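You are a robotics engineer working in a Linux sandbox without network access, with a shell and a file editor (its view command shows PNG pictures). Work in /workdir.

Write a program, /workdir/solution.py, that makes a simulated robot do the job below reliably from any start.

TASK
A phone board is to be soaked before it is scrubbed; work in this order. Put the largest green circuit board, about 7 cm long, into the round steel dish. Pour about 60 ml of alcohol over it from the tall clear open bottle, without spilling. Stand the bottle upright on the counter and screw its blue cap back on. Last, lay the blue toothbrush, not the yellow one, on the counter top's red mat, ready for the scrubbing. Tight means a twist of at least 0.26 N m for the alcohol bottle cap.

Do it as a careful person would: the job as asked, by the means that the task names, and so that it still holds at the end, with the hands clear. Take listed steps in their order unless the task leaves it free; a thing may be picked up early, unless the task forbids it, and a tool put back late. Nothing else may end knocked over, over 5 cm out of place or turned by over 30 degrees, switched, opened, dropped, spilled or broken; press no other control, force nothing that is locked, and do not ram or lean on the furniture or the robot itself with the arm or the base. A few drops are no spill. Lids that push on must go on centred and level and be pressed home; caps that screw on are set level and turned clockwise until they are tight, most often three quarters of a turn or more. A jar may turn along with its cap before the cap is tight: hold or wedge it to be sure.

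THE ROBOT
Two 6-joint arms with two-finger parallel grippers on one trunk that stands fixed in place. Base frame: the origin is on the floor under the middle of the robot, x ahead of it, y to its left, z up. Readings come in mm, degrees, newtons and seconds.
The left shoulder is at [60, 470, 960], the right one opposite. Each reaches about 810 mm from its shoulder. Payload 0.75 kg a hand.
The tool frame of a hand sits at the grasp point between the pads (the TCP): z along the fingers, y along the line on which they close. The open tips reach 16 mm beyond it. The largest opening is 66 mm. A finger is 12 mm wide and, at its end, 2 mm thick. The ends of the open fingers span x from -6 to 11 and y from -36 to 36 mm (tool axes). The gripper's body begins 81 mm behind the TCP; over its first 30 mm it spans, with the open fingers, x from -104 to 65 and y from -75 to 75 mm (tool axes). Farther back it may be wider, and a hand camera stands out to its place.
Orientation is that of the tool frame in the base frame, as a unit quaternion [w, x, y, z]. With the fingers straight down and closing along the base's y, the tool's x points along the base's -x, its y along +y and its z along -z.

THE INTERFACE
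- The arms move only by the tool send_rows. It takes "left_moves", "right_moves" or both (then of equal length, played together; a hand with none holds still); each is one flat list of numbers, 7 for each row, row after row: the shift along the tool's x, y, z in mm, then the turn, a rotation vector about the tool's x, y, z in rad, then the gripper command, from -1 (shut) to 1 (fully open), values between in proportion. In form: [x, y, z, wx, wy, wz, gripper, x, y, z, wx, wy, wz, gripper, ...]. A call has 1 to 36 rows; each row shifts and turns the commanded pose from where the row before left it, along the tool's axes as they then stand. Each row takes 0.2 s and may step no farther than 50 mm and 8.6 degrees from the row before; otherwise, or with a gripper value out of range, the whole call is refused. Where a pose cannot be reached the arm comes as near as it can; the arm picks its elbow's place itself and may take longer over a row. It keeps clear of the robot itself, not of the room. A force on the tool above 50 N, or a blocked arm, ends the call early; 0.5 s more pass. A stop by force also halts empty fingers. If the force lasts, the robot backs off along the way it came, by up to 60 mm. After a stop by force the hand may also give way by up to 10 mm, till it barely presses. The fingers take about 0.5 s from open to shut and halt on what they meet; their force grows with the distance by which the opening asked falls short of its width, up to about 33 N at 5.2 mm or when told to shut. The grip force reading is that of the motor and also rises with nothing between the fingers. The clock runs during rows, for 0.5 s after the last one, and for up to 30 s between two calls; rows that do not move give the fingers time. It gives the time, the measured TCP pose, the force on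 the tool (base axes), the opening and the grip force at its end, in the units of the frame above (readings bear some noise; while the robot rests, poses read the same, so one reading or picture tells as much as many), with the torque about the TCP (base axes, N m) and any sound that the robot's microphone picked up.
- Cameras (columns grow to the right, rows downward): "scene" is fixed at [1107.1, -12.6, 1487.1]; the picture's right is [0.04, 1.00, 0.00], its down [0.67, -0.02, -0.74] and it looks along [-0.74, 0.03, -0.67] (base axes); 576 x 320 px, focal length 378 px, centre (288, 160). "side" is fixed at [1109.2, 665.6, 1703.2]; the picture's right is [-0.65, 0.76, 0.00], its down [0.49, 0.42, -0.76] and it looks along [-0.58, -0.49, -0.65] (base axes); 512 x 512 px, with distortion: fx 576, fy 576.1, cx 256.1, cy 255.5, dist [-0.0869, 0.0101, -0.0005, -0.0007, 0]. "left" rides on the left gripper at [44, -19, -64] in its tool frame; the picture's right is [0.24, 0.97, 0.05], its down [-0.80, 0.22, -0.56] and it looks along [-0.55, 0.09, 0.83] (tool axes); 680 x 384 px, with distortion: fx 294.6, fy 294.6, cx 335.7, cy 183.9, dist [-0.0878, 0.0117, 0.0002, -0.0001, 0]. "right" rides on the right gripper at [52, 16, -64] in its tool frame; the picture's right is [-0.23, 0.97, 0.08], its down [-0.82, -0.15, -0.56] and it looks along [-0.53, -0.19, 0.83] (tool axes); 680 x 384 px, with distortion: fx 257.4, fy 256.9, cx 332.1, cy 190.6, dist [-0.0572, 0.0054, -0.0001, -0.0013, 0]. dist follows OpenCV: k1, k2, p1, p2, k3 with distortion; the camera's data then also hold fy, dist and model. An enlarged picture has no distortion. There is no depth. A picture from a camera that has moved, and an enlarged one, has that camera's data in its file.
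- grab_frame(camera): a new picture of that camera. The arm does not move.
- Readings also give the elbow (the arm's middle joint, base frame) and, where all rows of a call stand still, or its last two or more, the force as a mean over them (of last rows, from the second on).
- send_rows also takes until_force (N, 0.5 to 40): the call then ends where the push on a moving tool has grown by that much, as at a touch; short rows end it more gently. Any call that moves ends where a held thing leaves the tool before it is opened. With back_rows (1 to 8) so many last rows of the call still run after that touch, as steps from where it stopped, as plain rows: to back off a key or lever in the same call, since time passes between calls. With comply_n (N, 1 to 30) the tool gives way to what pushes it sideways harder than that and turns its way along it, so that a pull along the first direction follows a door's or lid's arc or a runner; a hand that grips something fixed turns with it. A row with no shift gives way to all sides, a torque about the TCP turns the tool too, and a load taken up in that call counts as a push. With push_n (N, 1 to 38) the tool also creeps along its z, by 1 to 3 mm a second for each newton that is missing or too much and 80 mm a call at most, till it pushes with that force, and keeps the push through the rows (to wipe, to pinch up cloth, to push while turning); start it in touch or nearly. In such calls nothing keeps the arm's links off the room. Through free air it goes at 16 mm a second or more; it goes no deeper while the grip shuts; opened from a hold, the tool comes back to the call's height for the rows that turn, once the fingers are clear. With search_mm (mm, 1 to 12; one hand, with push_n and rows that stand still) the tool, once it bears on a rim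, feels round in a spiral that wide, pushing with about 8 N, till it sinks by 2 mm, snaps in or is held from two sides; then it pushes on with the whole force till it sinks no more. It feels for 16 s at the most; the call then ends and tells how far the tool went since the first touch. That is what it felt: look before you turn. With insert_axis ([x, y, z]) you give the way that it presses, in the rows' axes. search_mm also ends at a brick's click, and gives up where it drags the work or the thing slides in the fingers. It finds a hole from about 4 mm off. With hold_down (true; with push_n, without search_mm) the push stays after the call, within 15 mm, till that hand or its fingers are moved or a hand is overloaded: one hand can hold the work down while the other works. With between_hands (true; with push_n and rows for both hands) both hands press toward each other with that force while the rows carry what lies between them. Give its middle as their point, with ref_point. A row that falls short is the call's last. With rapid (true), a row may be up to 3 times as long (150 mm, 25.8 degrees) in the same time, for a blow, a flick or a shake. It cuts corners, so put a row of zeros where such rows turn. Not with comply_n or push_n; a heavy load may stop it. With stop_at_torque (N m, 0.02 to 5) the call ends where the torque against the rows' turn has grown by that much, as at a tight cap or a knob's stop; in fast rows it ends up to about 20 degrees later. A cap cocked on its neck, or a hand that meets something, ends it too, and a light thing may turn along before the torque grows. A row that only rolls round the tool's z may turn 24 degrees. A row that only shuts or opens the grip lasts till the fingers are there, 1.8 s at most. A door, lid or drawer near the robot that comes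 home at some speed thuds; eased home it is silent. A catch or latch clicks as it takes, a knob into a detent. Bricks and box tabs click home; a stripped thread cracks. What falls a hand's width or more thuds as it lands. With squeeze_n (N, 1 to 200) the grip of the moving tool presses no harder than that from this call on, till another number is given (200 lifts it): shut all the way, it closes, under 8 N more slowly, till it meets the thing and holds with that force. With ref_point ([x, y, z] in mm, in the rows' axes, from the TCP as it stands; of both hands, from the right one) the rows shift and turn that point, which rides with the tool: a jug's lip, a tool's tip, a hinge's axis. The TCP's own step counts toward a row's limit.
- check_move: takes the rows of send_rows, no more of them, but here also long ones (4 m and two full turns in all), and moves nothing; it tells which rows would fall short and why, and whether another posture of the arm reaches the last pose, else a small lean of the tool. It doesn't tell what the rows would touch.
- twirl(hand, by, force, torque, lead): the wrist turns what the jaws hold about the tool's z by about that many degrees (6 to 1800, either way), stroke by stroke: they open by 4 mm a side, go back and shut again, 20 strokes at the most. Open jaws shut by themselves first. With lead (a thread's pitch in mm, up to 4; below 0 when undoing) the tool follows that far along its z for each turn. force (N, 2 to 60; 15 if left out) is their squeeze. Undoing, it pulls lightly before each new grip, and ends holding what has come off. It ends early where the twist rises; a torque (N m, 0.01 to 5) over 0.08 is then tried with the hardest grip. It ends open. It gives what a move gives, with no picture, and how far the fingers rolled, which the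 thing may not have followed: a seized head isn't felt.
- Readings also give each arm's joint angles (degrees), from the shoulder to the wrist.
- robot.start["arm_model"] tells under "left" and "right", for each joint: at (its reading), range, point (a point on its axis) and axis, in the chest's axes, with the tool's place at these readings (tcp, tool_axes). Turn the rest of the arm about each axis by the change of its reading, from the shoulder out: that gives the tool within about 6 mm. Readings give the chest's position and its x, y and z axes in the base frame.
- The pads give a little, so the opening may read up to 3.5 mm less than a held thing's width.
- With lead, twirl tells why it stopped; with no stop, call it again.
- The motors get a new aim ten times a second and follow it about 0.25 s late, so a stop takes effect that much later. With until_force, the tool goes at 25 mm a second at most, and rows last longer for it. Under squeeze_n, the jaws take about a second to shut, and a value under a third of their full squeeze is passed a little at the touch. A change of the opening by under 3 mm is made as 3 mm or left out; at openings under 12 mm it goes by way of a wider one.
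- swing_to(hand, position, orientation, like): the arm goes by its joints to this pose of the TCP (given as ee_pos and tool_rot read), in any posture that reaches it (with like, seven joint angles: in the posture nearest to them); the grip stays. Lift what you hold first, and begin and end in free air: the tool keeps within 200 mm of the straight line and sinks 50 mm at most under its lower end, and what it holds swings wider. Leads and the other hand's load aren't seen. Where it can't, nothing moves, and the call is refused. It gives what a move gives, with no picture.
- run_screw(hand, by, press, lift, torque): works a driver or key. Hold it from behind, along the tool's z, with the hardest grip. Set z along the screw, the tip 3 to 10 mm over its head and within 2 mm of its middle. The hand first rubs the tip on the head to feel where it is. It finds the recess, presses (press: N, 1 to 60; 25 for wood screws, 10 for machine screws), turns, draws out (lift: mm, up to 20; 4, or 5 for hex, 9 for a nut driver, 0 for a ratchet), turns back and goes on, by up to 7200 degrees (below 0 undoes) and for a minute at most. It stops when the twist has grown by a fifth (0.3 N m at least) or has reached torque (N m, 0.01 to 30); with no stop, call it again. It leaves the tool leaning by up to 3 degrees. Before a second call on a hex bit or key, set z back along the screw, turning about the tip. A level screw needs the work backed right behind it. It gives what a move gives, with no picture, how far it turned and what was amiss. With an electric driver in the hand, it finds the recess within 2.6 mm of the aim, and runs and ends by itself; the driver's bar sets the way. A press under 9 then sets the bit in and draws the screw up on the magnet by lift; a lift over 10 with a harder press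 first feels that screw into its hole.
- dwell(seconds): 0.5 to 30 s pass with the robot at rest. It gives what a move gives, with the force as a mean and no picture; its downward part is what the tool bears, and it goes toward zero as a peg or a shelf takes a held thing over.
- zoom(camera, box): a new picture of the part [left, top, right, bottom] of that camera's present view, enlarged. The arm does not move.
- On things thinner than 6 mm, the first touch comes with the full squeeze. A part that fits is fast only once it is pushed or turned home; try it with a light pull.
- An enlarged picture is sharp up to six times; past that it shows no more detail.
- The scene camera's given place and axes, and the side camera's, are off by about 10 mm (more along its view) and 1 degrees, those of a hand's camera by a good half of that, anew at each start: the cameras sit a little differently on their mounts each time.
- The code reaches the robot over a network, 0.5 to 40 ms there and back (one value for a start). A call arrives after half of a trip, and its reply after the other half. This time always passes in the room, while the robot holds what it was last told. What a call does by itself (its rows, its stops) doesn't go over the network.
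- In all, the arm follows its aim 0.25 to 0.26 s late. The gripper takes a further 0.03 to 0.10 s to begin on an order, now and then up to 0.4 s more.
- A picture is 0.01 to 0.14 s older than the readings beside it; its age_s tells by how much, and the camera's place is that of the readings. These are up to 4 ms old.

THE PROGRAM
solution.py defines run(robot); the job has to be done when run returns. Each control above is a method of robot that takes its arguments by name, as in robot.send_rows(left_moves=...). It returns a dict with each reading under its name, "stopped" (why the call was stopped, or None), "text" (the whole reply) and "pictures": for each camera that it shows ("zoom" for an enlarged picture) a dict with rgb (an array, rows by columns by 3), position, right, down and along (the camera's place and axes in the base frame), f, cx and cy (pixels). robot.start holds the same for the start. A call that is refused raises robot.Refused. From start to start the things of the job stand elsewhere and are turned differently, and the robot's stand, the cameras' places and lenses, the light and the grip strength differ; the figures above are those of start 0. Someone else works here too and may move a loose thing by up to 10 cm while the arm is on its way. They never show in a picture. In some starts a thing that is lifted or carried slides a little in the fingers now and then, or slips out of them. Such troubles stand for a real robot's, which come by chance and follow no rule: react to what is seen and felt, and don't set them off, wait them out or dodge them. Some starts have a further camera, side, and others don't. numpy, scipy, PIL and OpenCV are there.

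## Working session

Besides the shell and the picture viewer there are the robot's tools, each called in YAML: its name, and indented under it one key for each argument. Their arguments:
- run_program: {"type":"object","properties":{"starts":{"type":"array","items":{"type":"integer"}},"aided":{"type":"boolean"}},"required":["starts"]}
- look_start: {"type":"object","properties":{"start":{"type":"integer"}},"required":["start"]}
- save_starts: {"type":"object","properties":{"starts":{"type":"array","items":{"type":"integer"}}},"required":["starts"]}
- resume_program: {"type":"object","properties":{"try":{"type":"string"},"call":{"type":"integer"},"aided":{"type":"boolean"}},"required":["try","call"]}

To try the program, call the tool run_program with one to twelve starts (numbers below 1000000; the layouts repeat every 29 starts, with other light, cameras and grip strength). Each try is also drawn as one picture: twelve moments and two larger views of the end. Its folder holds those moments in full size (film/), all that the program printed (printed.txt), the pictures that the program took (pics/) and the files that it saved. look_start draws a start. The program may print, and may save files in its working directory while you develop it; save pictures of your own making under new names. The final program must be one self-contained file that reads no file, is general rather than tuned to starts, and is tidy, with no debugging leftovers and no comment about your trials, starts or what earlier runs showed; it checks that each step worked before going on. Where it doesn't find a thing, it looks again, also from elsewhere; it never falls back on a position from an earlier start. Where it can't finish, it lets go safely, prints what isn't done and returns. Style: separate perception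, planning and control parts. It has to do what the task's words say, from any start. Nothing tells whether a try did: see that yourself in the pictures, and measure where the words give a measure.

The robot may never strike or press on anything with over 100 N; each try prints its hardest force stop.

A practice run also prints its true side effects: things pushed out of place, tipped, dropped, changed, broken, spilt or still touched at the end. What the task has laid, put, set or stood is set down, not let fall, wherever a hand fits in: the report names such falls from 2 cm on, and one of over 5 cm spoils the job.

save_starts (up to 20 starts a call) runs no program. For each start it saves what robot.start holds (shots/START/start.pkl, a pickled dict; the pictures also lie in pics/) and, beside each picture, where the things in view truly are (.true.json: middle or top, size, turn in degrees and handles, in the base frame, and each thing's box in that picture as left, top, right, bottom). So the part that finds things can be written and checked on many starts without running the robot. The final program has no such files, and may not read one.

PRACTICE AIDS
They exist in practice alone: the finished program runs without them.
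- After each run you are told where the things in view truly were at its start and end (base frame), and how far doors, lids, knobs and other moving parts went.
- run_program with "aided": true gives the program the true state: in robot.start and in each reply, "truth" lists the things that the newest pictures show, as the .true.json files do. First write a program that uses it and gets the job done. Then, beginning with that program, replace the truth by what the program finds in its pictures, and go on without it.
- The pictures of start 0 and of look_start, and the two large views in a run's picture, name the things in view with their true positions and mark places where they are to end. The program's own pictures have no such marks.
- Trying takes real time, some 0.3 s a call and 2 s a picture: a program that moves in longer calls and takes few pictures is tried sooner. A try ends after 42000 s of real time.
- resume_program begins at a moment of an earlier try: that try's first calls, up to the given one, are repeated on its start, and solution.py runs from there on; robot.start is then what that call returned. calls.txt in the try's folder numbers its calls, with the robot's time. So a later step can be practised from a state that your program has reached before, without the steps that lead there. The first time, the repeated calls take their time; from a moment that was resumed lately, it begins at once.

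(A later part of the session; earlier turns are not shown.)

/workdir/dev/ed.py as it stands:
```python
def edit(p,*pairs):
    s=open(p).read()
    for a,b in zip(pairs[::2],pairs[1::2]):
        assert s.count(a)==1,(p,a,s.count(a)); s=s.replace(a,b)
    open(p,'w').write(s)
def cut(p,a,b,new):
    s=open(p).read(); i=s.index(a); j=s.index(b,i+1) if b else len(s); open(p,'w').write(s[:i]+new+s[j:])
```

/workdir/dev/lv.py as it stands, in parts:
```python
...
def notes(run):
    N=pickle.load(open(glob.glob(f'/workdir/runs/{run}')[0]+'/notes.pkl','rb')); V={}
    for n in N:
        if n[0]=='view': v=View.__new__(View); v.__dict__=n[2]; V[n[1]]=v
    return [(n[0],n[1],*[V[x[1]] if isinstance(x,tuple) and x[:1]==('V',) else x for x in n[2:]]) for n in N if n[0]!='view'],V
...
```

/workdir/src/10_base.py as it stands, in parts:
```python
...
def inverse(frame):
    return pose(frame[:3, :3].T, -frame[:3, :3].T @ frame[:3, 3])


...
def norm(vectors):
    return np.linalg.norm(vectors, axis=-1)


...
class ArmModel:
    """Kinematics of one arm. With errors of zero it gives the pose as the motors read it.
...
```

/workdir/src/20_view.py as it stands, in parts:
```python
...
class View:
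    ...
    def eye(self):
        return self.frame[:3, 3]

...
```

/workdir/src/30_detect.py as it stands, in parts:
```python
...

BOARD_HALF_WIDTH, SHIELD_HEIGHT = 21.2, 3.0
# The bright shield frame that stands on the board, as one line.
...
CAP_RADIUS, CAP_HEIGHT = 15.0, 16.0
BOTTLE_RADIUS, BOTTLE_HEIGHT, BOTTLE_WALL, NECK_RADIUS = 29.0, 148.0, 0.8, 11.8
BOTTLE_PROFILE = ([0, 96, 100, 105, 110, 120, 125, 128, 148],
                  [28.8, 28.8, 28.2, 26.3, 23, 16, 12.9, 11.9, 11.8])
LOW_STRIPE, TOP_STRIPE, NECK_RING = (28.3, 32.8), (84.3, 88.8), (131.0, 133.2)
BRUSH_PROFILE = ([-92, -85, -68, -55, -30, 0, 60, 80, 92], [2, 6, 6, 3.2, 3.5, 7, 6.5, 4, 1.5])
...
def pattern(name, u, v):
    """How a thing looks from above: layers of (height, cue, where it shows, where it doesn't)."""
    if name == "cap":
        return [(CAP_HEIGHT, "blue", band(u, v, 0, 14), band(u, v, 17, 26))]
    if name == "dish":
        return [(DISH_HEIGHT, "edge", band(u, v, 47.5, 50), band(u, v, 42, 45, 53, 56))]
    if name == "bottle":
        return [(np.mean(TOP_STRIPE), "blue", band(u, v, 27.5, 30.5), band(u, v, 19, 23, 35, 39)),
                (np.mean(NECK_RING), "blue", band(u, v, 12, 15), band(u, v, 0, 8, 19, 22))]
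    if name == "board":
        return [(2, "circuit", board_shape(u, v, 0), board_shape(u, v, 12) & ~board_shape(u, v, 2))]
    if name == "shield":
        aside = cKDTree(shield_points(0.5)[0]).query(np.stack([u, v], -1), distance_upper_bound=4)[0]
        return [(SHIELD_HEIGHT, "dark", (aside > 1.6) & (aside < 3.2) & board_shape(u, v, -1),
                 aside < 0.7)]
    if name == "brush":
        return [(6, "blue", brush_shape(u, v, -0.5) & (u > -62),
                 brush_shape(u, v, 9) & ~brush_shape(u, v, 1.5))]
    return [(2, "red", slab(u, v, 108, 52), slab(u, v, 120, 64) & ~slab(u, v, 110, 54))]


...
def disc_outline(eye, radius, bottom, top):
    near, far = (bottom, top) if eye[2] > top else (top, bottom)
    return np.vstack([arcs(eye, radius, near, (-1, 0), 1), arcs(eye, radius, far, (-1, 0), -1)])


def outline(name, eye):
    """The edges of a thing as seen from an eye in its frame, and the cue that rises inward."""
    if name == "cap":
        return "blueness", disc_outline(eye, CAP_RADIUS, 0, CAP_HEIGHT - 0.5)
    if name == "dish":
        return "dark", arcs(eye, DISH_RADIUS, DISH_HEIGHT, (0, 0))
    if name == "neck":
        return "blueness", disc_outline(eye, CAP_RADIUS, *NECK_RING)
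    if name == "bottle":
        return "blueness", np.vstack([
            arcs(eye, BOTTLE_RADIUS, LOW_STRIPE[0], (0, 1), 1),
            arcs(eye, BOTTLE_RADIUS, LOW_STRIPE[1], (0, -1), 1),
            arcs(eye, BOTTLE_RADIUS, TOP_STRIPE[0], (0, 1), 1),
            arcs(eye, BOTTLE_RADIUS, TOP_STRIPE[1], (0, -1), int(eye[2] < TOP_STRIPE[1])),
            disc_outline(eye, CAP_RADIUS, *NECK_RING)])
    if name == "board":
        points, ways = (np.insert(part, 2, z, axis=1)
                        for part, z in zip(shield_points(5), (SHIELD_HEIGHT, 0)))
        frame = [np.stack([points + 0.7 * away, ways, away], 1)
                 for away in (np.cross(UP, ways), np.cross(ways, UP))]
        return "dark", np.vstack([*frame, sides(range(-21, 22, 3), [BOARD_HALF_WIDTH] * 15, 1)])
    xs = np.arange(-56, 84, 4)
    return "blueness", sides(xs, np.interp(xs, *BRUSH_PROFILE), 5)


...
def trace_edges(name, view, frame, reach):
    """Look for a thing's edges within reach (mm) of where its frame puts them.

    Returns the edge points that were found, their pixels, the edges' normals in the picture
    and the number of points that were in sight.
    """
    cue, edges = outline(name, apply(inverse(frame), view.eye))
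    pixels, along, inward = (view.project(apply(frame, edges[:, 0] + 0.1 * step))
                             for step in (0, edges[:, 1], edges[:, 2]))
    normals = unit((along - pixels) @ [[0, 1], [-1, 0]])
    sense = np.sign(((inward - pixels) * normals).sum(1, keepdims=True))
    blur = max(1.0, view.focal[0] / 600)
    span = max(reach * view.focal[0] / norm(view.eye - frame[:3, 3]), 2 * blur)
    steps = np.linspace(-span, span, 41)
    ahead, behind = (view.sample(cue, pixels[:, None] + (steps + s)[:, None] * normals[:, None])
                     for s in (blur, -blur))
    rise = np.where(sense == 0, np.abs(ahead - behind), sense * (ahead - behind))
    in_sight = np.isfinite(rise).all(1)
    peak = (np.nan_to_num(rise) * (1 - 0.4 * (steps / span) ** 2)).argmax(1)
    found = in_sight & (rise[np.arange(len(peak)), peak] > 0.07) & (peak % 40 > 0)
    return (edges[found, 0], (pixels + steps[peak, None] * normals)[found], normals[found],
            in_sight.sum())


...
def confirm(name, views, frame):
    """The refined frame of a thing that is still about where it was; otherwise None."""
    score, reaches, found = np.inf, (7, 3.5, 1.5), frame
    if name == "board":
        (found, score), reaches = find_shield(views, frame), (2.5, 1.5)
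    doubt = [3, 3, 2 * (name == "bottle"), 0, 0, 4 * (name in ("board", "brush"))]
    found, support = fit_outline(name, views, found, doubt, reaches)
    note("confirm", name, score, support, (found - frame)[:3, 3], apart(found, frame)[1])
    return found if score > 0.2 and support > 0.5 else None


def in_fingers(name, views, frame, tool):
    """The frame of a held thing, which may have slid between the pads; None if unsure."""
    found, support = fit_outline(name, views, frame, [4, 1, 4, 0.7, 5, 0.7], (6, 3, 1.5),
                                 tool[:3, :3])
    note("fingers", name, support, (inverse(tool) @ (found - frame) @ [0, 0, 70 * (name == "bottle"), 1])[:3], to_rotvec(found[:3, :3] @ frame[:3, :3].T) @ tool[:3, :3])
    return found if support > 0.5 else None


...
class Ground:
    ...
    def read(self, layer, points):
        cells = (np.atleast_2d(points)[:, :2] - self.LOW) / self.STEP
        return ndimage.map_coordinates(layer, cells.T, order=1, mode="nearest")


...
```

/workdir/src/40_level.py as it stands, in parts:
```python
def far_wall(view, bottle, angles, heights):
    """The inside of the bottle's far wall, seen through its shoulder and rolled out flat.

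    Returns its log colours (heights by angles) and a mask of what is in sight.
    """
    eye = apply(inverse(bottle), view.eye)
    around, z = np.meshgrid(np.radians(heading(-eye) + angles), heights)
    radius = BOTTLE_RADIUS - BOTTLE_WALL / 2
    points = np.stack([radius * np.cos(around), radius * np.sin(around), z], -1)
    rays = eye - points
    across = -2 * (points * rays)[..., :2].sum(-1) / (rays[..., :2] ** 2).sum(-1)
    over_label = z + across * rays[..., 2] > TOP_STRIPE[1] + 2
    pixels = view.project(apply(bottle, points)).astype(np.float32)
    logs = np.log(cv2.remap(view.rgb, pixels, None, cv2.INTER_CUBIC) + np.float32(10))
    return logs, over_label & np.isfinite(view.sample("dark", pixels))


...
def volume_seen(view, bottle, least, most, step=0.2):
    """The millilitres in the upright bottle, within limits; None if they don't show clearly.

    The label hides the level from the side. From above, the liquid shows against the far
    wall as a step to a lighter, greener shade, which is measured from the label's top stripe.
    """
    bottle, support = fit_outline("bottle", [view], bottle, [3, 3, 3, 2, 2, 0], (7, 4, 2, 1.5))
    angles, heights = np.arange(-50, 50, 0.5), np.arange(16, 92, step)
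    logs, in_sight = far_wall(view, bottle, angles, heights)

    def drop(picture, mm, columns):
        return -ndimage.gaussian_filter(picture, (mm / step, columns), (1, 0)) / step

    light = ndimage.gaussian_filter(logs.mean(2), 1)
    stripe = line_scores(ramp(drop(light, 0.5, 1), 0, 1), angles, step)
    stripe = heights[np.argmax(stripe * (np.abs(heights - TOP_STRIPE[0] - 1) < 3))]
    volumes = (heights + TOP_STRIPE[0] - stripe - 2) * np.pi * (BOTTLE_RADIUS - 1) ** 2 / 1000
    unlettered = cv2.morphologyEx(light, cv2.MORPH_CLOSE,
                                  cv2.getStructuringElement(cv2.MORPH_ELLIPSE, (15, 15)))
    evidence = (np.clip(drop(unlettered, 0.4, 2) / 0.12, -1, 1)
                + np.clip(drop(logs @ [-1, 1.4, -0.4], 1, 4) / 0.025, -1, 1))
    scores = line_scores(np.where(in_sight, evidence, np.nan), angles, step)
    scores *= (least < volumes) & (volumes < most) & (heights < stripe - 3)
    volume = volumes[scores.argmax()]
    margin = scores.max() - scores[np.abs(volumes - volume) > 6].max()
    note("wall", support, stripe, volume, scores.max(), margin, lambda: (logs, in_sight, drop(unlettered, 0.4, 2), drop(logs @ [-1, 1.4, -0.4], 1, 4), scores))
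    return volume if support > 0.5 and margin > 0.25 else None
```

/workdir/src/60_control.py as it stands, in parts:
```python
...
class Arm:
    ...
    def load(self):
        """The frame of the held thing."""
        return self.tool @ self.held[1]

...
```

View /workdir/tmp/m.png

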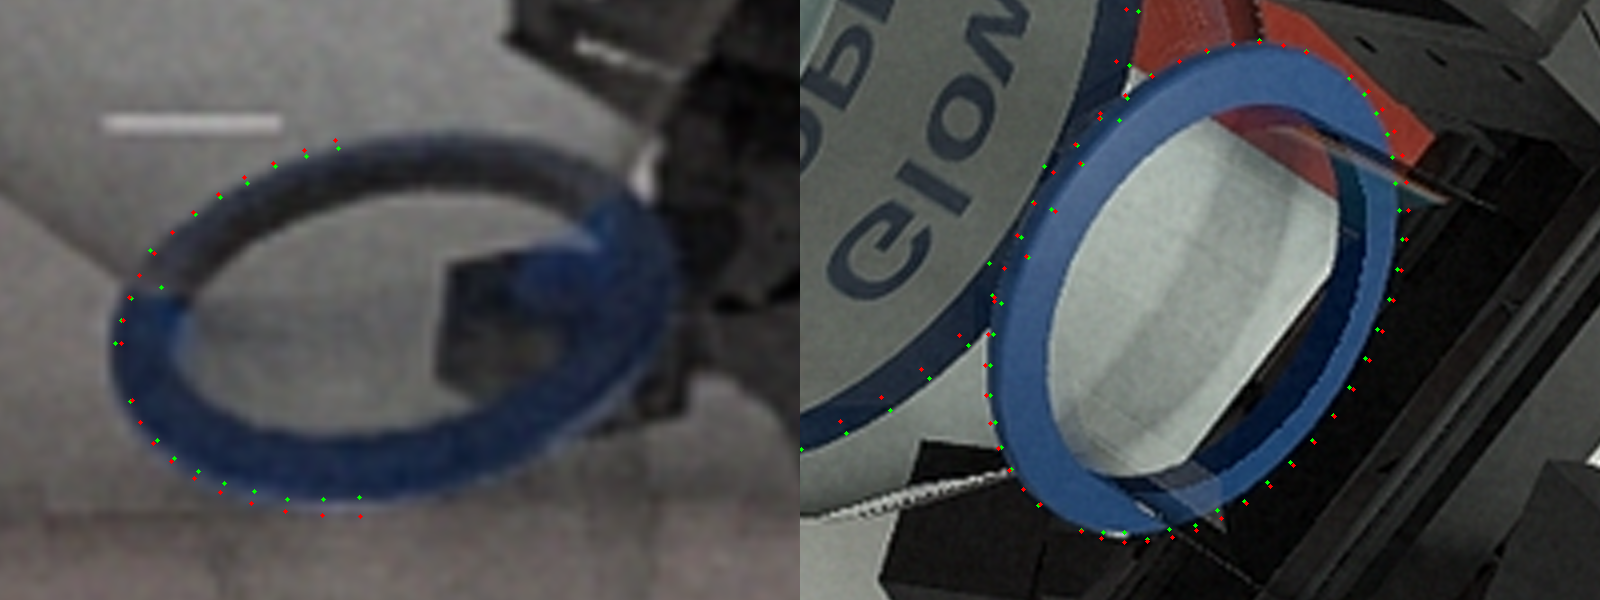

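```bash
cd /workdir && export OMP_NUM_THREADS=1; cat > tmp/e.py <<'EOF'
exec(open('dev/ed.py').read())
edit('src/30_detect.py','BOARD_HALF_WIDTH, SHIELD_HEIGHT = 21.2, 3.0','BOARD_HALF_WIDTH, BOARD_THICKNESS, SHIELD_HEIGHT = 21.2, 0.9, 2.2',
'LOW_STRIPE, TOP_STRIPE, NECK_RING = (28.3, 32.8), (84.3, 88.8), (131.0, 133.2)','LOW_STRIPE, TOP_STRIPE, NECK_RING, RING_RADIUS = (30.9, 35.1), (86.4, 90.5), (130.9, 132.6), 14.4',
'= 29.0, 148.0, 0.8, 11.8','= 28.8, 148.0, 0.8, 11.8',
'return "blueness", disc_outline(eye, CAP_RADIUS, *NECK_RING)','return "blueness", disc_outline(eye, RING_RADIUS, *NECK_RING)',
'''    if name == "bottle":
        return "blueness", np.vstack([''','''    if name == "bottle":
        ring = disc_outline(eye, RING_RADIUS, *NECK_RING)
        if eye[2] < TOP_STRIPE[1]:
            share = (TOP_STRIPE[1] + 2 - eye[2]) / (NECK_RING[0] - eye[2])
            ring = ring[norm((eye + share * (ring[:, 0] - eye))[:, :2]) > BOTTLE_RADIUS]
        return "blueness", np.vstack([''',
'''int(eye[2] < TOP_STRIPE[1])),
            disc_outline(eye, CAP_RADIUS, *NECK_RING)])''','''int(eye[2] < TOP_STRIPE[1])), ring])''',
'''    in_sight = np.isfinite(rise).all(1)
    peak = (np.nan_to_num(rise) * (1 - 0.4 * (steps / span) ** 2)).argmax(1)
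    found = in_sight & (rise[np.arange(len(peak)), peak] > 0.07) & (peak % 40 > 0)
''','''    in_sight = np.isfinite(rise).all(1)
    peak = (np.nan_to_num(rise) * (1 - 0.4 * (steps / span) ** 2)).argmax(1)
    around = np.take_along_axis(rise, np.clip(peak[:, None] + [-1, 0, 1], 0, 40), 1)
    found = np.isfinite(around).all(1) & (around[:, 1] > 0.07) & (peak % 40 > 0)
''','            in_sight.sum())','            np.sum(in_sight | found))',
'doubt = [3, 3, 2 * (name == "bottle"), 0, 0,','doubt = [3, 3, 2 * (name in ("board", "bottle")), 0, 0,')
edit('src/40_level.py','np.abs(heights - TOP_STRIPE[0] - 1) < 3','np.abs(heights - TOP_STRIPE[0]) < 3','(BOTTLE_RADIUS - 1) ** 2','(BOTTLE_RADIUS - BOTTLE_WALL) ** 2','TOP_STRIPE[1] + 2','TOP_STRIPE[1] + 1')
EOF
python tmp/e.py; cat > tmp/b.py <<'EOF'
exec(open('/workdir/dev/lv.py').read())
def mk(x): m=ArmModel.__new__(ArmModel); m.__dict__=x; return m
for run in ['023_start2','023_start21']+[f'025_start{s}' for s in (6,7,8,9,10,11,12,13,25)]:
    N,V=notes(run); S=pickle.load(open(f'runs/{run}/state_put_board_in_dish.pkl','rb')); B=S['scene'][2]['board']
    ns=[n[1] for n in N if n[0]=='confirm' and n[2]=='board'][:2]; out=[]
    for n in ns:
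        F=confirm('board',[V[n]],B); out.append(None if F is None else round((F-B)[2,3],1))
    k=[i for i,n in enumerate(N) if n[0]=='hold'][0]; h=[n for n in N[:k] if n[0]=='touch'][-1][3][2]
    print(run,out,round(h,1),end=' ')
    if not glob.glob(f'runs/{run}/state_pour_alcohol.pkl'): print(); continue
    S=pickle.load(open(f'runs/{run}/state_pour_alcohol.pkl','rb')); B=S['scene'][2]['bottle']; M={a['hand']:mk(a['model']) for a in S['arms']}
    def note(tag,*a):
        if tag=='confirm' and a[0]=='bottle': print('%.2f'%a[2],np.round(a[3],1),end=' ')
        if tag=='fingers': print('| %.2f'%a[1],np.round(a[2],1),round(a[3][1],1),end=' ')
        if tag=='wall': print('W',np.array(a[:-1]),end=' ')
    for n in [n[1] for n in N if n[0]=='confirm' and n[2]=='bottle'][:2]: B=confirm('bottle',[V[n]],B)
    H=None
    for n in [n for n in N if n[0]=='fingers' and n[2]=='bottle' or n[0]=='level'][:7]:
        v=V[n[1]]
        if n[0]=='level': volume_seen(v,n[3],50,200); continue
        tool=M[v.hand].tool(v.q); H=inverse(tool)@B if H is None else H; F=in_fingers('bottle',[v],tool@H,tool); H=H if F is None else inverse(tool)@F
    print()
EOF
python tmp/b.py
```

```text
023_start2 [2.3, 2.4] 0.9 0.96 [ 0.6  0.1 -0.6] 0.94 [ 0.1 -0.1  0.2] | 0.86 [ 0.5 -0.4 -1.1] 0.0 | 0.97 [ 0.  0. -0.] 0.0 W [  0.9   86.   146.3    1.55   1.09] | 0.82 [-0. -0.  0.] -0.1 | 0.90 [ 0. -0. -0.] 0.1 | 0.96 [-0.   0.  -0.1] -0.1 W [ 0.9  86.   90.64  1.46  1.05] 
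023_start21 [1.7, 1.3] 0.8 0.98 [ 0.5 -1.1 -0. ] 0.97 [-0.1  0.1  0.3] | 0.96 [-0.1  0.3 -0.1] 0.2 | 0.97 [ 0.1  0.2 -0.1] -0.0 W [  0.94  86.2  135.96   1.16   0.68] | 0.95 [-0.1  0.   0. ] -0.1 | 0.96 [ 0.2  0.  -0.1] 0.2 | 1.00 [-0.1 -0.   0. ] 0.1 W [ 0.93 86.2  77.83  1.54  1.38] 
025_start6 [1.3, 1.2] -0.2 0.97 [ 0.4 -0.2  0.2] 0.95 [-0.3  0.   0. ] | 0.90 [ 0.2 -0.4 -0.4] 0.4 | 0.95 [-0.1  0.1 -0. ] -0.4 W [  0.95  86.   162.56   1.51   1.21] | 0.88 [ 0.3  0.  -0. ] 0.6 | 0.87 [ 0.3 -0.1 -0. ] 0.6 | 0.92 [-0.5 -0.1  0.1] -1.2 W [ 0.93 86.   98.52  1.33  1.18] 
025_start7 [1.7, None] 1.0 0.98 [ 1.  -0.6  0.4] 0.93 [-0.1 -0.6 -0.2] | 0.91 [ 0.   0.4 -0.2] -0.0 | 0.93 [ 0.6  0.  -1.1] 0.2 | 0.90 [ 0.  -0.1 -0.1] -0.2 W [  0.94  86.2  149.26   1.05   0.8 ] | 0.92 [ 0.   0.1 -0. ] -0.0 | 0.90 [ 0.1 -0.  -0.1] 0.0 | 0.91 [-0.1 -0.1  0.1] -0.2 
025_start8 [0.1, 0.3] -0.6 
025_start9 [1.0, 0.6] -0.9 0.94 [-0.3 -0.2 -0.5] 0.93 [-0.1 -0.   0.2] | 0.91 [-0.  -0.8  0.3] -0.1 | 0.89 [ 2.2  0.  -2.7] -2.1 W [  0.91  85.8  133.99   1.51   1.18] | 0.93 [-0.  -0.1 -0. ] -0.1 | 0.94 [ 0.1  0.  -0.1] 0.1 | 0.88 [-0.1 -0.   0.1] -0.2 W [ 0.89 85.8  72.41  1.57  1.3 ] 
025_start10 [2.9, 2.5] 1.7 0.94 [-0.8 -1.3 -0.9] 0.90 [-0.2  0.  -0.1] | 0.87 [-0.1 -1.9 -0.5] 0.7 | 0.49 [16.5  2.5 -8.1] 6.0 W [  0.43  89.4  126.11   0.83   0.45] W [  0.38  87.4  137.44   1.07   0.58] W [  0.74  86.   163.54   1.62   1.25] | 0.28 [-9.8  1.9  0.1] 6.5 | 0.67 [13.2 -0.1 -0.3] -1.4 
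025_start11 [-0.0, -0.0] -0.7 
025_start12 [3.4, 3.1] 2.6 
025_start13 [1.3, 1.2] -0.5 0.93 [-0.2  1.1 -0.2] 0.93 [-0.1  0.2  0. ] | 0.63 [-0.8 -0.1  0.5] 0.1 | 0.82 [0.1 0.2 0. ] 0.3 W [  0.89  85.8  161.57   0.98   0.56] | 0.72 [ 0.  -0.4  0.1] 0.9 | 0.63 [-0.1  0.4 -0.2] -1.5 | 0.68 [0.1 0.3 0. ] 0.3 W [  0.85  86.2  109.85   0.96   0.48] 
025_start25 [3.4, 3.3] 2.8 0.98 [-0.8 -0.7  0.3] 0.96 [-0.1 -0.1  0. ] | 0.94 [ 0.  -0.1  0.2] -0.0 | 0.94 [ 0. -0. -0.] -0.0 W [  0.88  85.6  141.87   1.5    1.04] | 0.91 [ 0.  -0.1 -0. ] -0.0 | 0.87 [ 0.1 -0.1 -0. ] 0.0 | 0.95 [ 0.7  0.1 -1.1] -0.3 W [ 0.88 85.8  89.65  1.25  0.85] 
```

```bash
cd /workdir && wc -l src/*.py dev/*.py && cat src/10_base.py src/20_view.py
```

```text
   234 src/10_base.py
   207 src/20_view.py
   317 src/30_detect.py
    58 src/40_level.py
   431 src/50_plan.py
   256 src/60_control.py
   461 src/70_job.py
    80 dev/ba0.py
    64 dev/ba1.py
     9 dev/common.py
    41 dev/design.py
    41 dev/e1.py
    32 dev/e10.py
    24 dev/e11.py
    14 dev/e12.py
    13 dev/e2.py
    28 dev/e3.py
     9 dev/e4.py
    23 dev/e5.py
    17 dev/e6.py
    20 dev/e7.py
    14 dev/e8.py
    12 dev/e9.py
     7 dev/ed.py
    14 dev/fing.py
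    30 dev/fing2.py
    56 dev/fit0.py
    24 dev/fr.py
    17 dev/fr2.py
    42 dev/hook.py
    17 dev/l1.py
    60 dev/lib0.py
    54 dev/lv.py
     8 dev/mem.py
     7 dev/mkscene.py
    15 dev/mont.py
    13 dev/p1.py
    29 dev/p10.py
     4 dev/p11.py
     2 dev/p2.py
    13 dev/p3.py
    14 dev/p4.py
    10 dev/p5.py
    17 dev/p6.py
    11 dev/p7.py
    12 dev/p8.py
    11 dev/p9.py
    23 dev/plat.py
    12 dev/res.py
    11 dev/sv.py
    18 dev/t1.py
     9 dev/t2.py
    12 dev/t3.py
    17 dev/t4.py
    35 dev/t5.py
     7 dev/tc.py
    10 dev/tr.py
     8 dev/vol.py
     6 dev/x1.py
  3060 total
"""Soak a phone board: board into the dish, alcohol over it, cap on, brush on the mat.

The file has five parts: arm models, perception, planning, control and the job itself.
Lengths are in mm, angles in degrees and poses are 4 x 4 matrices in the base frame.
"""
import itertools
from dataclasses import dataclass, field, replace
from functools import cached_property, lru_cache

import cv2
import numpy as np
from scipy import ndimage, sparse
from scipy.optimize import brentq, least_squares
from scipy.sparse.csgraph import connected_components
from scipy.spatial import cKDTree
from scipy.spatial.transform import Rotation

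HANDS = ("left", "right")
UP = np.array([0.0, 0.0, 1.0])


class Trouble(Exception):
    """A step went wrong and may be tried again."""


class DeadEnd(Exception):
    """A step can't be done."""


# ======================================================================================
# Geometry and arm models
# ======================================================================================

def rot(axis, degrees):
    """Rotation about the x, y or z axis."""
    c, s = np.cos(np.radians(degrees)), np.sin(np.radians(degrees))
    if axis == "x":
        return np.array([[1, 0, 0], [0, c, -s], [0, s, c]])
    if axis == "y":
        return np.array([[c, 0, s], [0, 1, 0], [-s, 0, c]])
    return np.array([[c, -s, 0], [s, c, 0], [0, 0, 1]])


def from_rotvec(degrees):
    return cv2.Rodrigues(np.radians(np.asarray(degrees, float)))[0]


def to_rotvec(matrix):
    return Rotation.from_matrix(matrix).as_rotvec(degrees=True)


def pose(turn=None, place=(0, 0, 0)):
    result = np.eye(4)
    if turn is not None:
        result[:3, :3] = turn
    result[:3, 3] = place
    return result


def inverse(frame):
    return pose(frame[:3, :3].T, -frame[:3, :3].T @ frame[:3, 3])


def apply(frame, points):
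    return np.asarray(points, float) @ frame[:3, :3].T + frame[:3, 3]


def shifted(frame, shift):
    return pose(frame[:3, :3], frame[:3, 3] + shift)


def norm(vectors):
    return np.linalg.norm(vectors, axis=-1)


def unit(vectors):
    return vectors / np.maximum(norm(vectors), 1e-9)[..., None]


def heading(vector):
    return np.degrees(np.arctan2(vector[1], vector[0]))


def wrap(degrees):
    return (degrees + 180) % 360 - 180


def apart(a, b):
    """Distance and angle between two poses."""
    return norm(a[:3, 3] - b[:3, 3]), norm(to_rotvec(a[:3, :3] @ b[:3, :3].T))


def between(a, b, mm, degrees):
    """Evenly spaced poses after a, up to and including b."""
    distance, angle = apart(a, b)
    count = int(max(distance / mm, angle / degrees)) + 1
    turn = to_rotvec(b[:3, :3] @ a[:3, :3].T)
    return [pose(from_rotvec(turn * f) @ a[:3, :3], a[:3, 3] + f * (b[:3, 3] - a[:3, 3]))
            for f in np.arange(1, count + 1) / count]


class ArmModel:
    """Kinematics of one arm. With errors of zero it gives the pose as the motors read it.

    The errors are: joint offsets (6), joint sag per N m (4), the camera's shift and turn
    on its bracket (6), the shoulder's shift (3) and tilt (2), and link lengths (2).
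    """

    ERROR_SIZES = np.r_[1, 0.6, 0.6, 3, 3, 3, 0.04, 0.12, 0.15, 0.15, 4, 4, 7, 0.4, 0.4, 0.4,
                        1.5, 1.5, 1.5, 0.1, 0.1, 0.7, 0.7]
    MOVING = [0, 1, 3, 4, 5, 6]
    TOOL_AXES = rot("y", 90)

    def __init__(self, start, hand, errors=None):
        model = start["arm_model"][hand]
        points = np.array(model["point"])[self.MOVING]
        upper = points[2] - points[1]
        errors = np.zeros(len(self.ERROR_SIZES)) if errors is None else errors
        self.mirror = np.sign(model["axis"][0][2])
        self.limits = np.array(model["range"])[self.MOVING]
        self.crank = np.degrees(np.arccos(unit(upper)[2])) - model["at"][1]
        self.upper = norm(upper) + errors[21]
        self.fore = norm(points[4] - points[2]) + errors[22]
        self.hand = norm(model["tcp"] - points[4])
        self.shoulder = points[1] + np.round(start["chest position"]) + errors[16:19]
        self.tilt = from_rotvec([*errors[19:21], 0])
        self.offset = errors[:6]
        self.sag = np.r_[0, errors[6:10], 0]
        tool = pose(Rotation.from_matrix(np.transpose(model["tool_axes"])).as_matrix(),
                    model["tcp"] + np.round(start["chest position"]))
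        self.mount = (inverse(tool) @ picture_pose(start["pictures"][hand])
                      @ pose(from_rotvec(errors[13:16]), errors[10:13]))

    def torques(self, q, load=0.0):
        """Gravity's torque on each joint in N m, with a load in N at the TCP."""
        upper, fore = np.sin(np.radians([q[1] + self.crank, q[1] + q[2]]))
        wrist = rot("y", q[1] + q[2] - 90) @ rot("x", self.mirror * q[3])
        hand = np.cross(wrist @ rot("y", q[4])[:, 0], -(0.75 + 0.2 * load) * UP)
        elbow = hand[1] + (3.8 + 0.3 * load) * fore
        return np.array([0, elbow + (6.1 + 0.3 * load) * upper, elbow,
                         self.mirror * hand @ wrist[:, 0], hand @ wrist[:, 1], 0])

    def _drift(self, q):
        """How far each joint truly stands from its reading."""
        return self.offset + self.sag * self.torques(q)

    def links(self, q):
        """Elbow, wrist and tool pose at joint readings q."""
        q = q + self._drift(q)
        plane = self.tilt @ rot("z", self.mirror * q[0])
        elbow = self.shoulder + self.upper * plane @ rot("y", q[1] + self.crank)[:, 2]
        fore = plane @ rot("y", q[1] + q[2] - 90)
        wrist = elbow + self.fore * fore[:, 0]
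        turn = (fore @ rot("x", self.mirror * q[3]) @ rot("y", q[4])
                @ rot("x", self.mirror * q[5]) @ self.TOOL_AXES)
        return elbow, wrist, pose(turn, wrist + self.hand * turn[:, 2])

    def tool(self, q):
        return self.links(q)[2]

    def camera(self, q):
        return self.tool(q) @ self.mount

    def postures(self, tool):
        """The joint readings (two wrist postures) that put the tool at this pose."""
        wrist = self.tilt.T @ (tool[:3, 3] - self.hand * tool[:3, 2] - self.shoulder)
        reach = norm(wrist)
        if not 100 < reach < self.upper + self.fore:
            return []
        a, b = self.upper, self.fore
        bend = np.degrees(np.arccos((reach ** 2 - a * a - b * b) / (2 * a * b)))
        lean = np.degrees(np.arccos(wrist[2] / reach)
                          - np.arccos((a * a + reach ** 2 - b * b) / (2 * a * reach)))
        fore = self.tilt @ rot("z", heading(wrist)) @ rot("y", lean + bend - 90)
        rest = fore.T @ tool[:3, :3] @ self.TOOL_AXES.T
        found = []
        for sign in (1, -1):
            roll = heading([-sign * rest[2, 0], sign * rest[1, 0]])
            pitch = sign * np.degrees(np.arccos(np.clip(rest[0, 0], -1, 1)))
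            twist = heading([sign * rest[0, 2], sign * rest[0, 1]])
            q = np.array([self.mirror * heading(wrist), lean - self.crank, bend + self.crank,
                          self.mirror * roll, pitch, self.mirror * twist])
            found.append(q - self._drift(q - self.offset))
        return found

    def slack(self, q):
        """Degrees left to the nearest joint limit; a nearly straight elbow counts as one."""
        return min(np.min(q - self.limits[:, 0]), np.min(self.limits[:, 1] - q), q[2] - 26)

    def solve(self, tool, near):
        """The allowed posture for this pose that is nearest to another, or None."""
        allowed = [q for q in self.postures(tool) if self.slack(q) > 2]
        return min(allowed, key=lambda q: np.abs(q - near).sum(), default=None)


def picture_pose(picture):
    axes = np.transpose([picture["right"], picture["down"], picture["along"]])
    return pose(Rotation.from_matrix(axes).as_matrix(), picture["position"])


def pointing(azimuth, dip, roll=0.0):
    """Tool orientation: fingers toward an azimuth, dipped below level, rolled about z."""
    return rot("z", azimuth) @ rot("y", 90 + dip) @ rot("z", roll)


def circle(radius, z, count=48):
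    angles = np.linspace(0, 2 * np.pi, count, endpoint=False)
    return np.c_[radius * np.cos(angles), radius * np.sin(angles), np.full(count, z)]


def box(xs, ys, zs):
    return np.array(list(itertools.product(xs, ys, zs)), float)


def wire(corners, step):
    """Points along the twelve edges of a box or wedge, at most a step apart."""
    edges = [(corners[i], corners[i | bit]) for i in range(8) for bit in (1, 2, 4) if not i & bit]
    return np.vstack([np.linspace(a, b, int(norm(b - a) / step) + 2) for a, b in edges])


def finger_parts(gap):
    """The two wedge-shaped fingers in the tool frame."""
    wedge = np.vstack([box((-3, 9), (0, 2.5), [16]), box((-22, 22), (5, 26), [-40])])
    return [(wedge + [0, gap / 2, 0]) * [1, side, 1] for side in (1, -1)]


def body_parts(gap, camera):
    """Finger roots, rail, motor, bracket and camera of a hand, as boxes in the tool frame."""
    root = box((-22, 22), (gap / 2 + 5, gap / 2 + 30), (-73, -40))
    return [root, root * [1, -1, 1], box((-28, 28), (-78, 78), (-97, -73)),
            box((-38, 30), (-32, 32), (-200, -97)), box((-106, -35), (-25, 25), (-138, -93)),
            box((-10, 17), (-13, 13), (-26, -2)) + camera]


# ======================================================================================
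# Perception: pictures and self-calibration
# ======================================================================================

class View:
    """A picture with the pose of its camera."""

    def __init__(self, picture, frame, hand=None, q=None, gap=0.0):
        self.rgb = picture["rgb"]
        self.size = np.array(self.rgb.shape[1::-1])
        self.focal = np.array([picture["f"], picture.get("fy", picture["f"])])
        self.centre = np.array([picture["cx"], picture["cy"]]) - 0.5
        self.dist = np.array(picture.get("dist", np.zeros(5)), float)
        self.frame = frame
        self.hand, self.q, self.gap = hand, q, gap
        self.blockers = []

    @property
    def eye(self):
        return self.frame[:3, 3]

    def project(self, points):
        """Pixels of base-frame points; far outside the picture for those out of sight."""
        local = (np.asarray(points, float) - self.eye) @ self.frame[:3, :3]
        depth = np.maximum(local[..., 2], 1e-3)
        x, y = local[..., 0] / depth, local[..., 1] / depth
        k1, k2, p1, p2, k3 = self.dist[:5]
        r2 = np.minimum(x * x + y * y, 6)
        radial = 1 + r2 * (k1 + r2 * (k2 + r2 * k3))
        bent = np.stack([x * radial + 2 * p1 * x * y + p2 * (r2 + 2 * x * x),
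                         y * radial + 2 * p2 * x * y + p1 * (r2 + 2 * y * y)], -1)
        return np.where(r2[..., None] < 6, bent * self.focal + self.centre, -1e4)

    def slopes(self, pixels):
        """Undistorted (x / z, y / z) of pixels."""
        matrix = np.r_[np.c_[np.diag(self.focal), self.centre], [[0, 0, 1]]]
        pixels = np.asarray(pixels, float)
        flat = cv2.undistortPointsIter(pixels.reshape(-1, 1, 2), matrix, self.dist, None, None,
                                       (cv2.TERM_CRITERIA_COUNT, 12, 0))
        return flat.reshape(pixels.shape)

    @cached_property
    def hidden(self):
        """Mask of the pixels that the blockers (hands and what they hold) cover."""
        mask = np.zeros(self.rgb.shape[:2], np.uint8)
        for points in self.blockers:
            pixels = self.project(points)
            pixels = pixels[pixels[:, 0] > -1e4].astype(np.int32)
            if len(pixels) > 2:
                cv2.fillConvexPoly(mask, cv2.convexHull(pixels), 1)
        reach = 2 * int(0.018 * self.focal[0]) + 1
        return cv2.dilate(mask, np.ones((reach, reach), np.uint8)) > 0

    @cached_property
    def white(self):
        """The log colour of the light greys in the picture."""
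        shown = np.log(self.rgb[~self.hidden][::7] + 10.0)
        greys = shown[(np.ptp(shown, axis=1) < 0.35) & (shown.max(1) < np.log(262))]
        greys = greys if len(greys) > 50 else np.full((1, 3), np.log(200))
        light = greys.mean(1)
        return np.median(greys[light > np.percentile(light, 90) - 0.35], axis=0)

    def sample(self, cue, pixels):
        """A cue's values at a grid of pixels; NaN where nothing is seen."""
        return cv2.remap(cue_picture(self, cue), pixels.astype(np.float32), None, cv2.INTER_LINEAR,
                         borderValue=np.nan)


@lru_cache(maxsize=26)
def cue_picture(view, cue):
    """A picture of one quality, free of colour cast and exposure; NaN where hidden."""
    logs = np.log(cv2.GaussianBlur(view.rgb.astype(np.float32), (0, 0), 0.6) + 10)
    r, g, b = cv2.split(logs - view.white.astype(np.float32))
    dark, scale = -(r + g + b) / 3, float(np.sqrt(view.focal[0] / 280))

    def edge():
        slope = np.hypot(*np.gradient(cv2.GaussianBlur(dark, (0, 0), 0.7 * scale)))
        return ramp(slope * scale, 0.015, 0.05)

    def cover():
        return np.max([ramp(dark, 0.3, 0.5), ramp(np.ptp([r, g, b], axis=0), 0.12, 0.2), edge()], 0)

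    picture = {"dark": lambda: dark, "edge": edge, "cover": cover,
               "blueness": lambda: np.minimum(b - r, 2 * (b - g)),
               "blue": lambda: ramp(np.minimum(b - r, 2 * (b - g)), 0.1, 0.4),
               "red": lambda: ramp(r - g - 0.7 * np.maximum(g - b, 0), 0.25, 0.4),
               "circuit": lambda: cover() * ramp(g - np.maximum(r, b), -0.3, -0.15)}[cue]()
    return np.where(view.hidden, np.float32("nan"), picture)


def ramp(values, low, high):
    return np.clip((values - low) / (high - low), 0, 1)


def match_features(views):
    """Features seen in several views, as (view index, feature index, slopes) arrays."""
    sift = cv2.SIFT_create(1500, contrastThreshold=0.012, enable_precise_upscale=True)
    slopes, codes = [], []
    for view in views:
        keys, code = sift.detectAndCompute(cv2.cvtColor(view.rgb, cv2.COLOR_RGB2GRAY), None)
        slopes.append(view.slopes([key.pt for key in keys]) if keys else np.zeros((0, 2)))
        codes.append(np.sqrt(code / code.sum(1, keepdims=True)) if keys else None)
    first = np.cumsum([0] + [len(s) for s in slopes])
    links = [np.zeros((0, 2), int)]
    for i, j in itertools.combinations(range(len(views)), 2):
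        if min(len(slopes[i]), len(slopes[j])) < 15:
            continue
        distance = 2 - 2 * codes[i] @ codes[j].T
        best = distance.argmin(1)
        two = np.partition(distance, 1, axis=1)
        a = np.flatnonzero((two[:, 0] < 0.62 * two[:, 1])
                           & (distance.argmin(0)[best] == np.arange(len(best))))
        b = best[a]
        across = unit(np.cross(views[j].eye - views[i].eye,
                               np.c_[slopes[i][a], np.ones(len(a))] @ views[i].frame[:3, :3].T))
        other = unit(np.c_[slopes[j][b], np.ones(len(b))] @ views[j].frame[:3, :3].T)
        likely = np.abs((across * other).sum(1)) < 0.2
        likely &= norm(slopes[i][a] - slopes[j][b]) > 0.01
        a, b = a[likely], b[likely]
        if len(a) < 15:
            continue
        _, good = cv2.findEssentialMat(slopes[i][a], slopes[j][b], np.eye(3), cv2.USAC_ACCURATE,
                                       0.999, 0.003)
        if good is not None and good.sum() >= 14:
            links.append(np.c_[a + first[i], b + first[j]][good[:, 0] > 0])
    links = np.vstack(links)
    graph = sparse.coo_matrix((np.ones(len(links)), links.T), shape=(first[-1],) * 2)
    track = connected_components(graph, directed=False)[1]
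    owner = np.repeat(np.arange(len(views)), np.diff(first))
    count = np.bincount(track)
    distinct = np.bincount(np.unique(np.c_[track, owner], axis=0)[:, 0])
    keep = ((count >= 2) & (count == distinct))[track]
    return owner[keep], np.unique(track[keep], return_inverse=True)[1], np.vstack(slopes)[keep]


def sum_by(index, values):
    total = np.zeros((index.max() + 1,) + values.shape[1:])
    np.add.at(total, index, values)
    return total


def triangulate(frames, track, slopes):
    """Where the sight lines of each track meet; frames holds one camera pose a sighting."""
    rays = unit(np.einsum("nij,nj->ni", frames[:, :3, :3], np.c_[slopes, np.ones(len(slopes))]))
    across = np.eye(3) - rays[:, :, None] * rays[:, None]
    eyes = frames[:, :3, 3]
    pull = np.einsum("nij,nj->ni", across, eyes) + 1e-4 * (eyes + 500 * rays)
    return np.linalg.solve(sum_by(track, across + 1e-4 * np.eye(3)),
                           sum_by(track, pull)[..., None])[..., 0]


def calibrate(start, views):
    """Find both arms' errors by bundle adjustment of their cameras' pictures.

    Returns the true arm models, the well-fixed feature points and the median miss in pixels.
    """
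    owner, track, slopes = match_features(views)
    if len(owner) < 300:
        raise Trouble("the hand cameras see too little to calibrate the arms")
    sizes = ArmModel.ERROR_SIZES
    side = np.array([HANDS.index(view.hand) for view in views])

    def cameras(errors):
        models = [ArmModel(start, hand, e) for hand, e in zip(HANDS, errors)]
        return np.array([models[s].camera(view.q) for s, view in zip(side, views)])

    errors = np.zeros((2, len(sizes)))
    frames = cameras(errors)
    effect = np.zeros((len(views), 6, 2, len(sizes)))
    for k, step in enumerate(0.01 * np.eye(len(sizes))):
        moved = cameras(errors + step)
        turn = np.radians(to_rotvec(moved[:, :3, :3] @ frames[:, :3, :3].transpose(0, 2, 1)))
        effect[np.arange(len(views)), :, side, k] = 100 * np.c_[(moved - frames)[:, :3, 3], turn]
    effect = effect.reshape(len(views), 6, -1)[owner]
    prior = np.diag(np.tile(sizes ** -2.0, 2))
    focal = np.array([view.focal[0] for view in views])[owner, None]

    for tolerance in np.maximum(30 * 0.72 ** np.arange(22), 0.6):
        if tolerance > 1.5:
            points = triangulate(frames[owner], track, slopes)
        back = frames[owner, :3, :3].transpose(0, 2, 1)
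        sight = points[track] - frames[owner, :3, 3]
        local = np.einsum("nij,nj->ni", back, sight)
        depth = np.maximum(local[:, 2:], 60)
        miss = (local[:, :2] / depth - slopes) * focal
        weight = (local[:, 2] > 60) / (1 + (norm(miss) / tolerance) ** 2) / tolerance ** 2
        by_point = (focal / depth)[..., None] * (
            back[:, :2] - (local[:, :2] / depth)[..., None] * back[:, 2:])
        by_error = np.concatenate([-by_point, np.cross(by_point, sight[:, None])], 2) @ effect
        point_t = weight[:, None, None] * by_point.transpose(0, 2, 1)
        error_t = weight[:, None, None] * by_error.transpose(0, 2, 1)
        spread = np.linalg.inv(sum_by(track, point_t @ by_point) + 1e-6 * np.eye(3))
        pull = sum_by(track, point_t @ miss[..., None])
        mixed = sum_by(track, error_t @ by_point)
        normal = (np.tensordot(error_t, by_error, ([0, 2], [0, 1]))
                  - np.tensordot(mixed @ spread, mixed, ([0, 2], [0, 2])))
        slope = (error_t @ miss[..., None]).sum(0) - (mixed @ spread @ pull).sum(0)
        step = -np.linalg.solve(normal + prior, slope + prior @ errors.reshape(-1, 1))
        errors += step.reshape(2, -1)
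        points -= np.clip(spread @ (pull + mixed.transpose(0, 2, 1) @ step), -60, 60)[..., 0]
        frames = cameras(errors)

    sure = (np.bincount(track, norm(miss) < 1) >= 3) & (np.einsum("nii->n", spread) < 25)
    models = {hand: ArmModel(start, hand, e) for hand, e in zip(HANDS, errors)}
    return models, points[sure], float(np.median(norm(miss))), errors, np.sqrt(np.diag(np.linalg.inv(normal+prior)))
```

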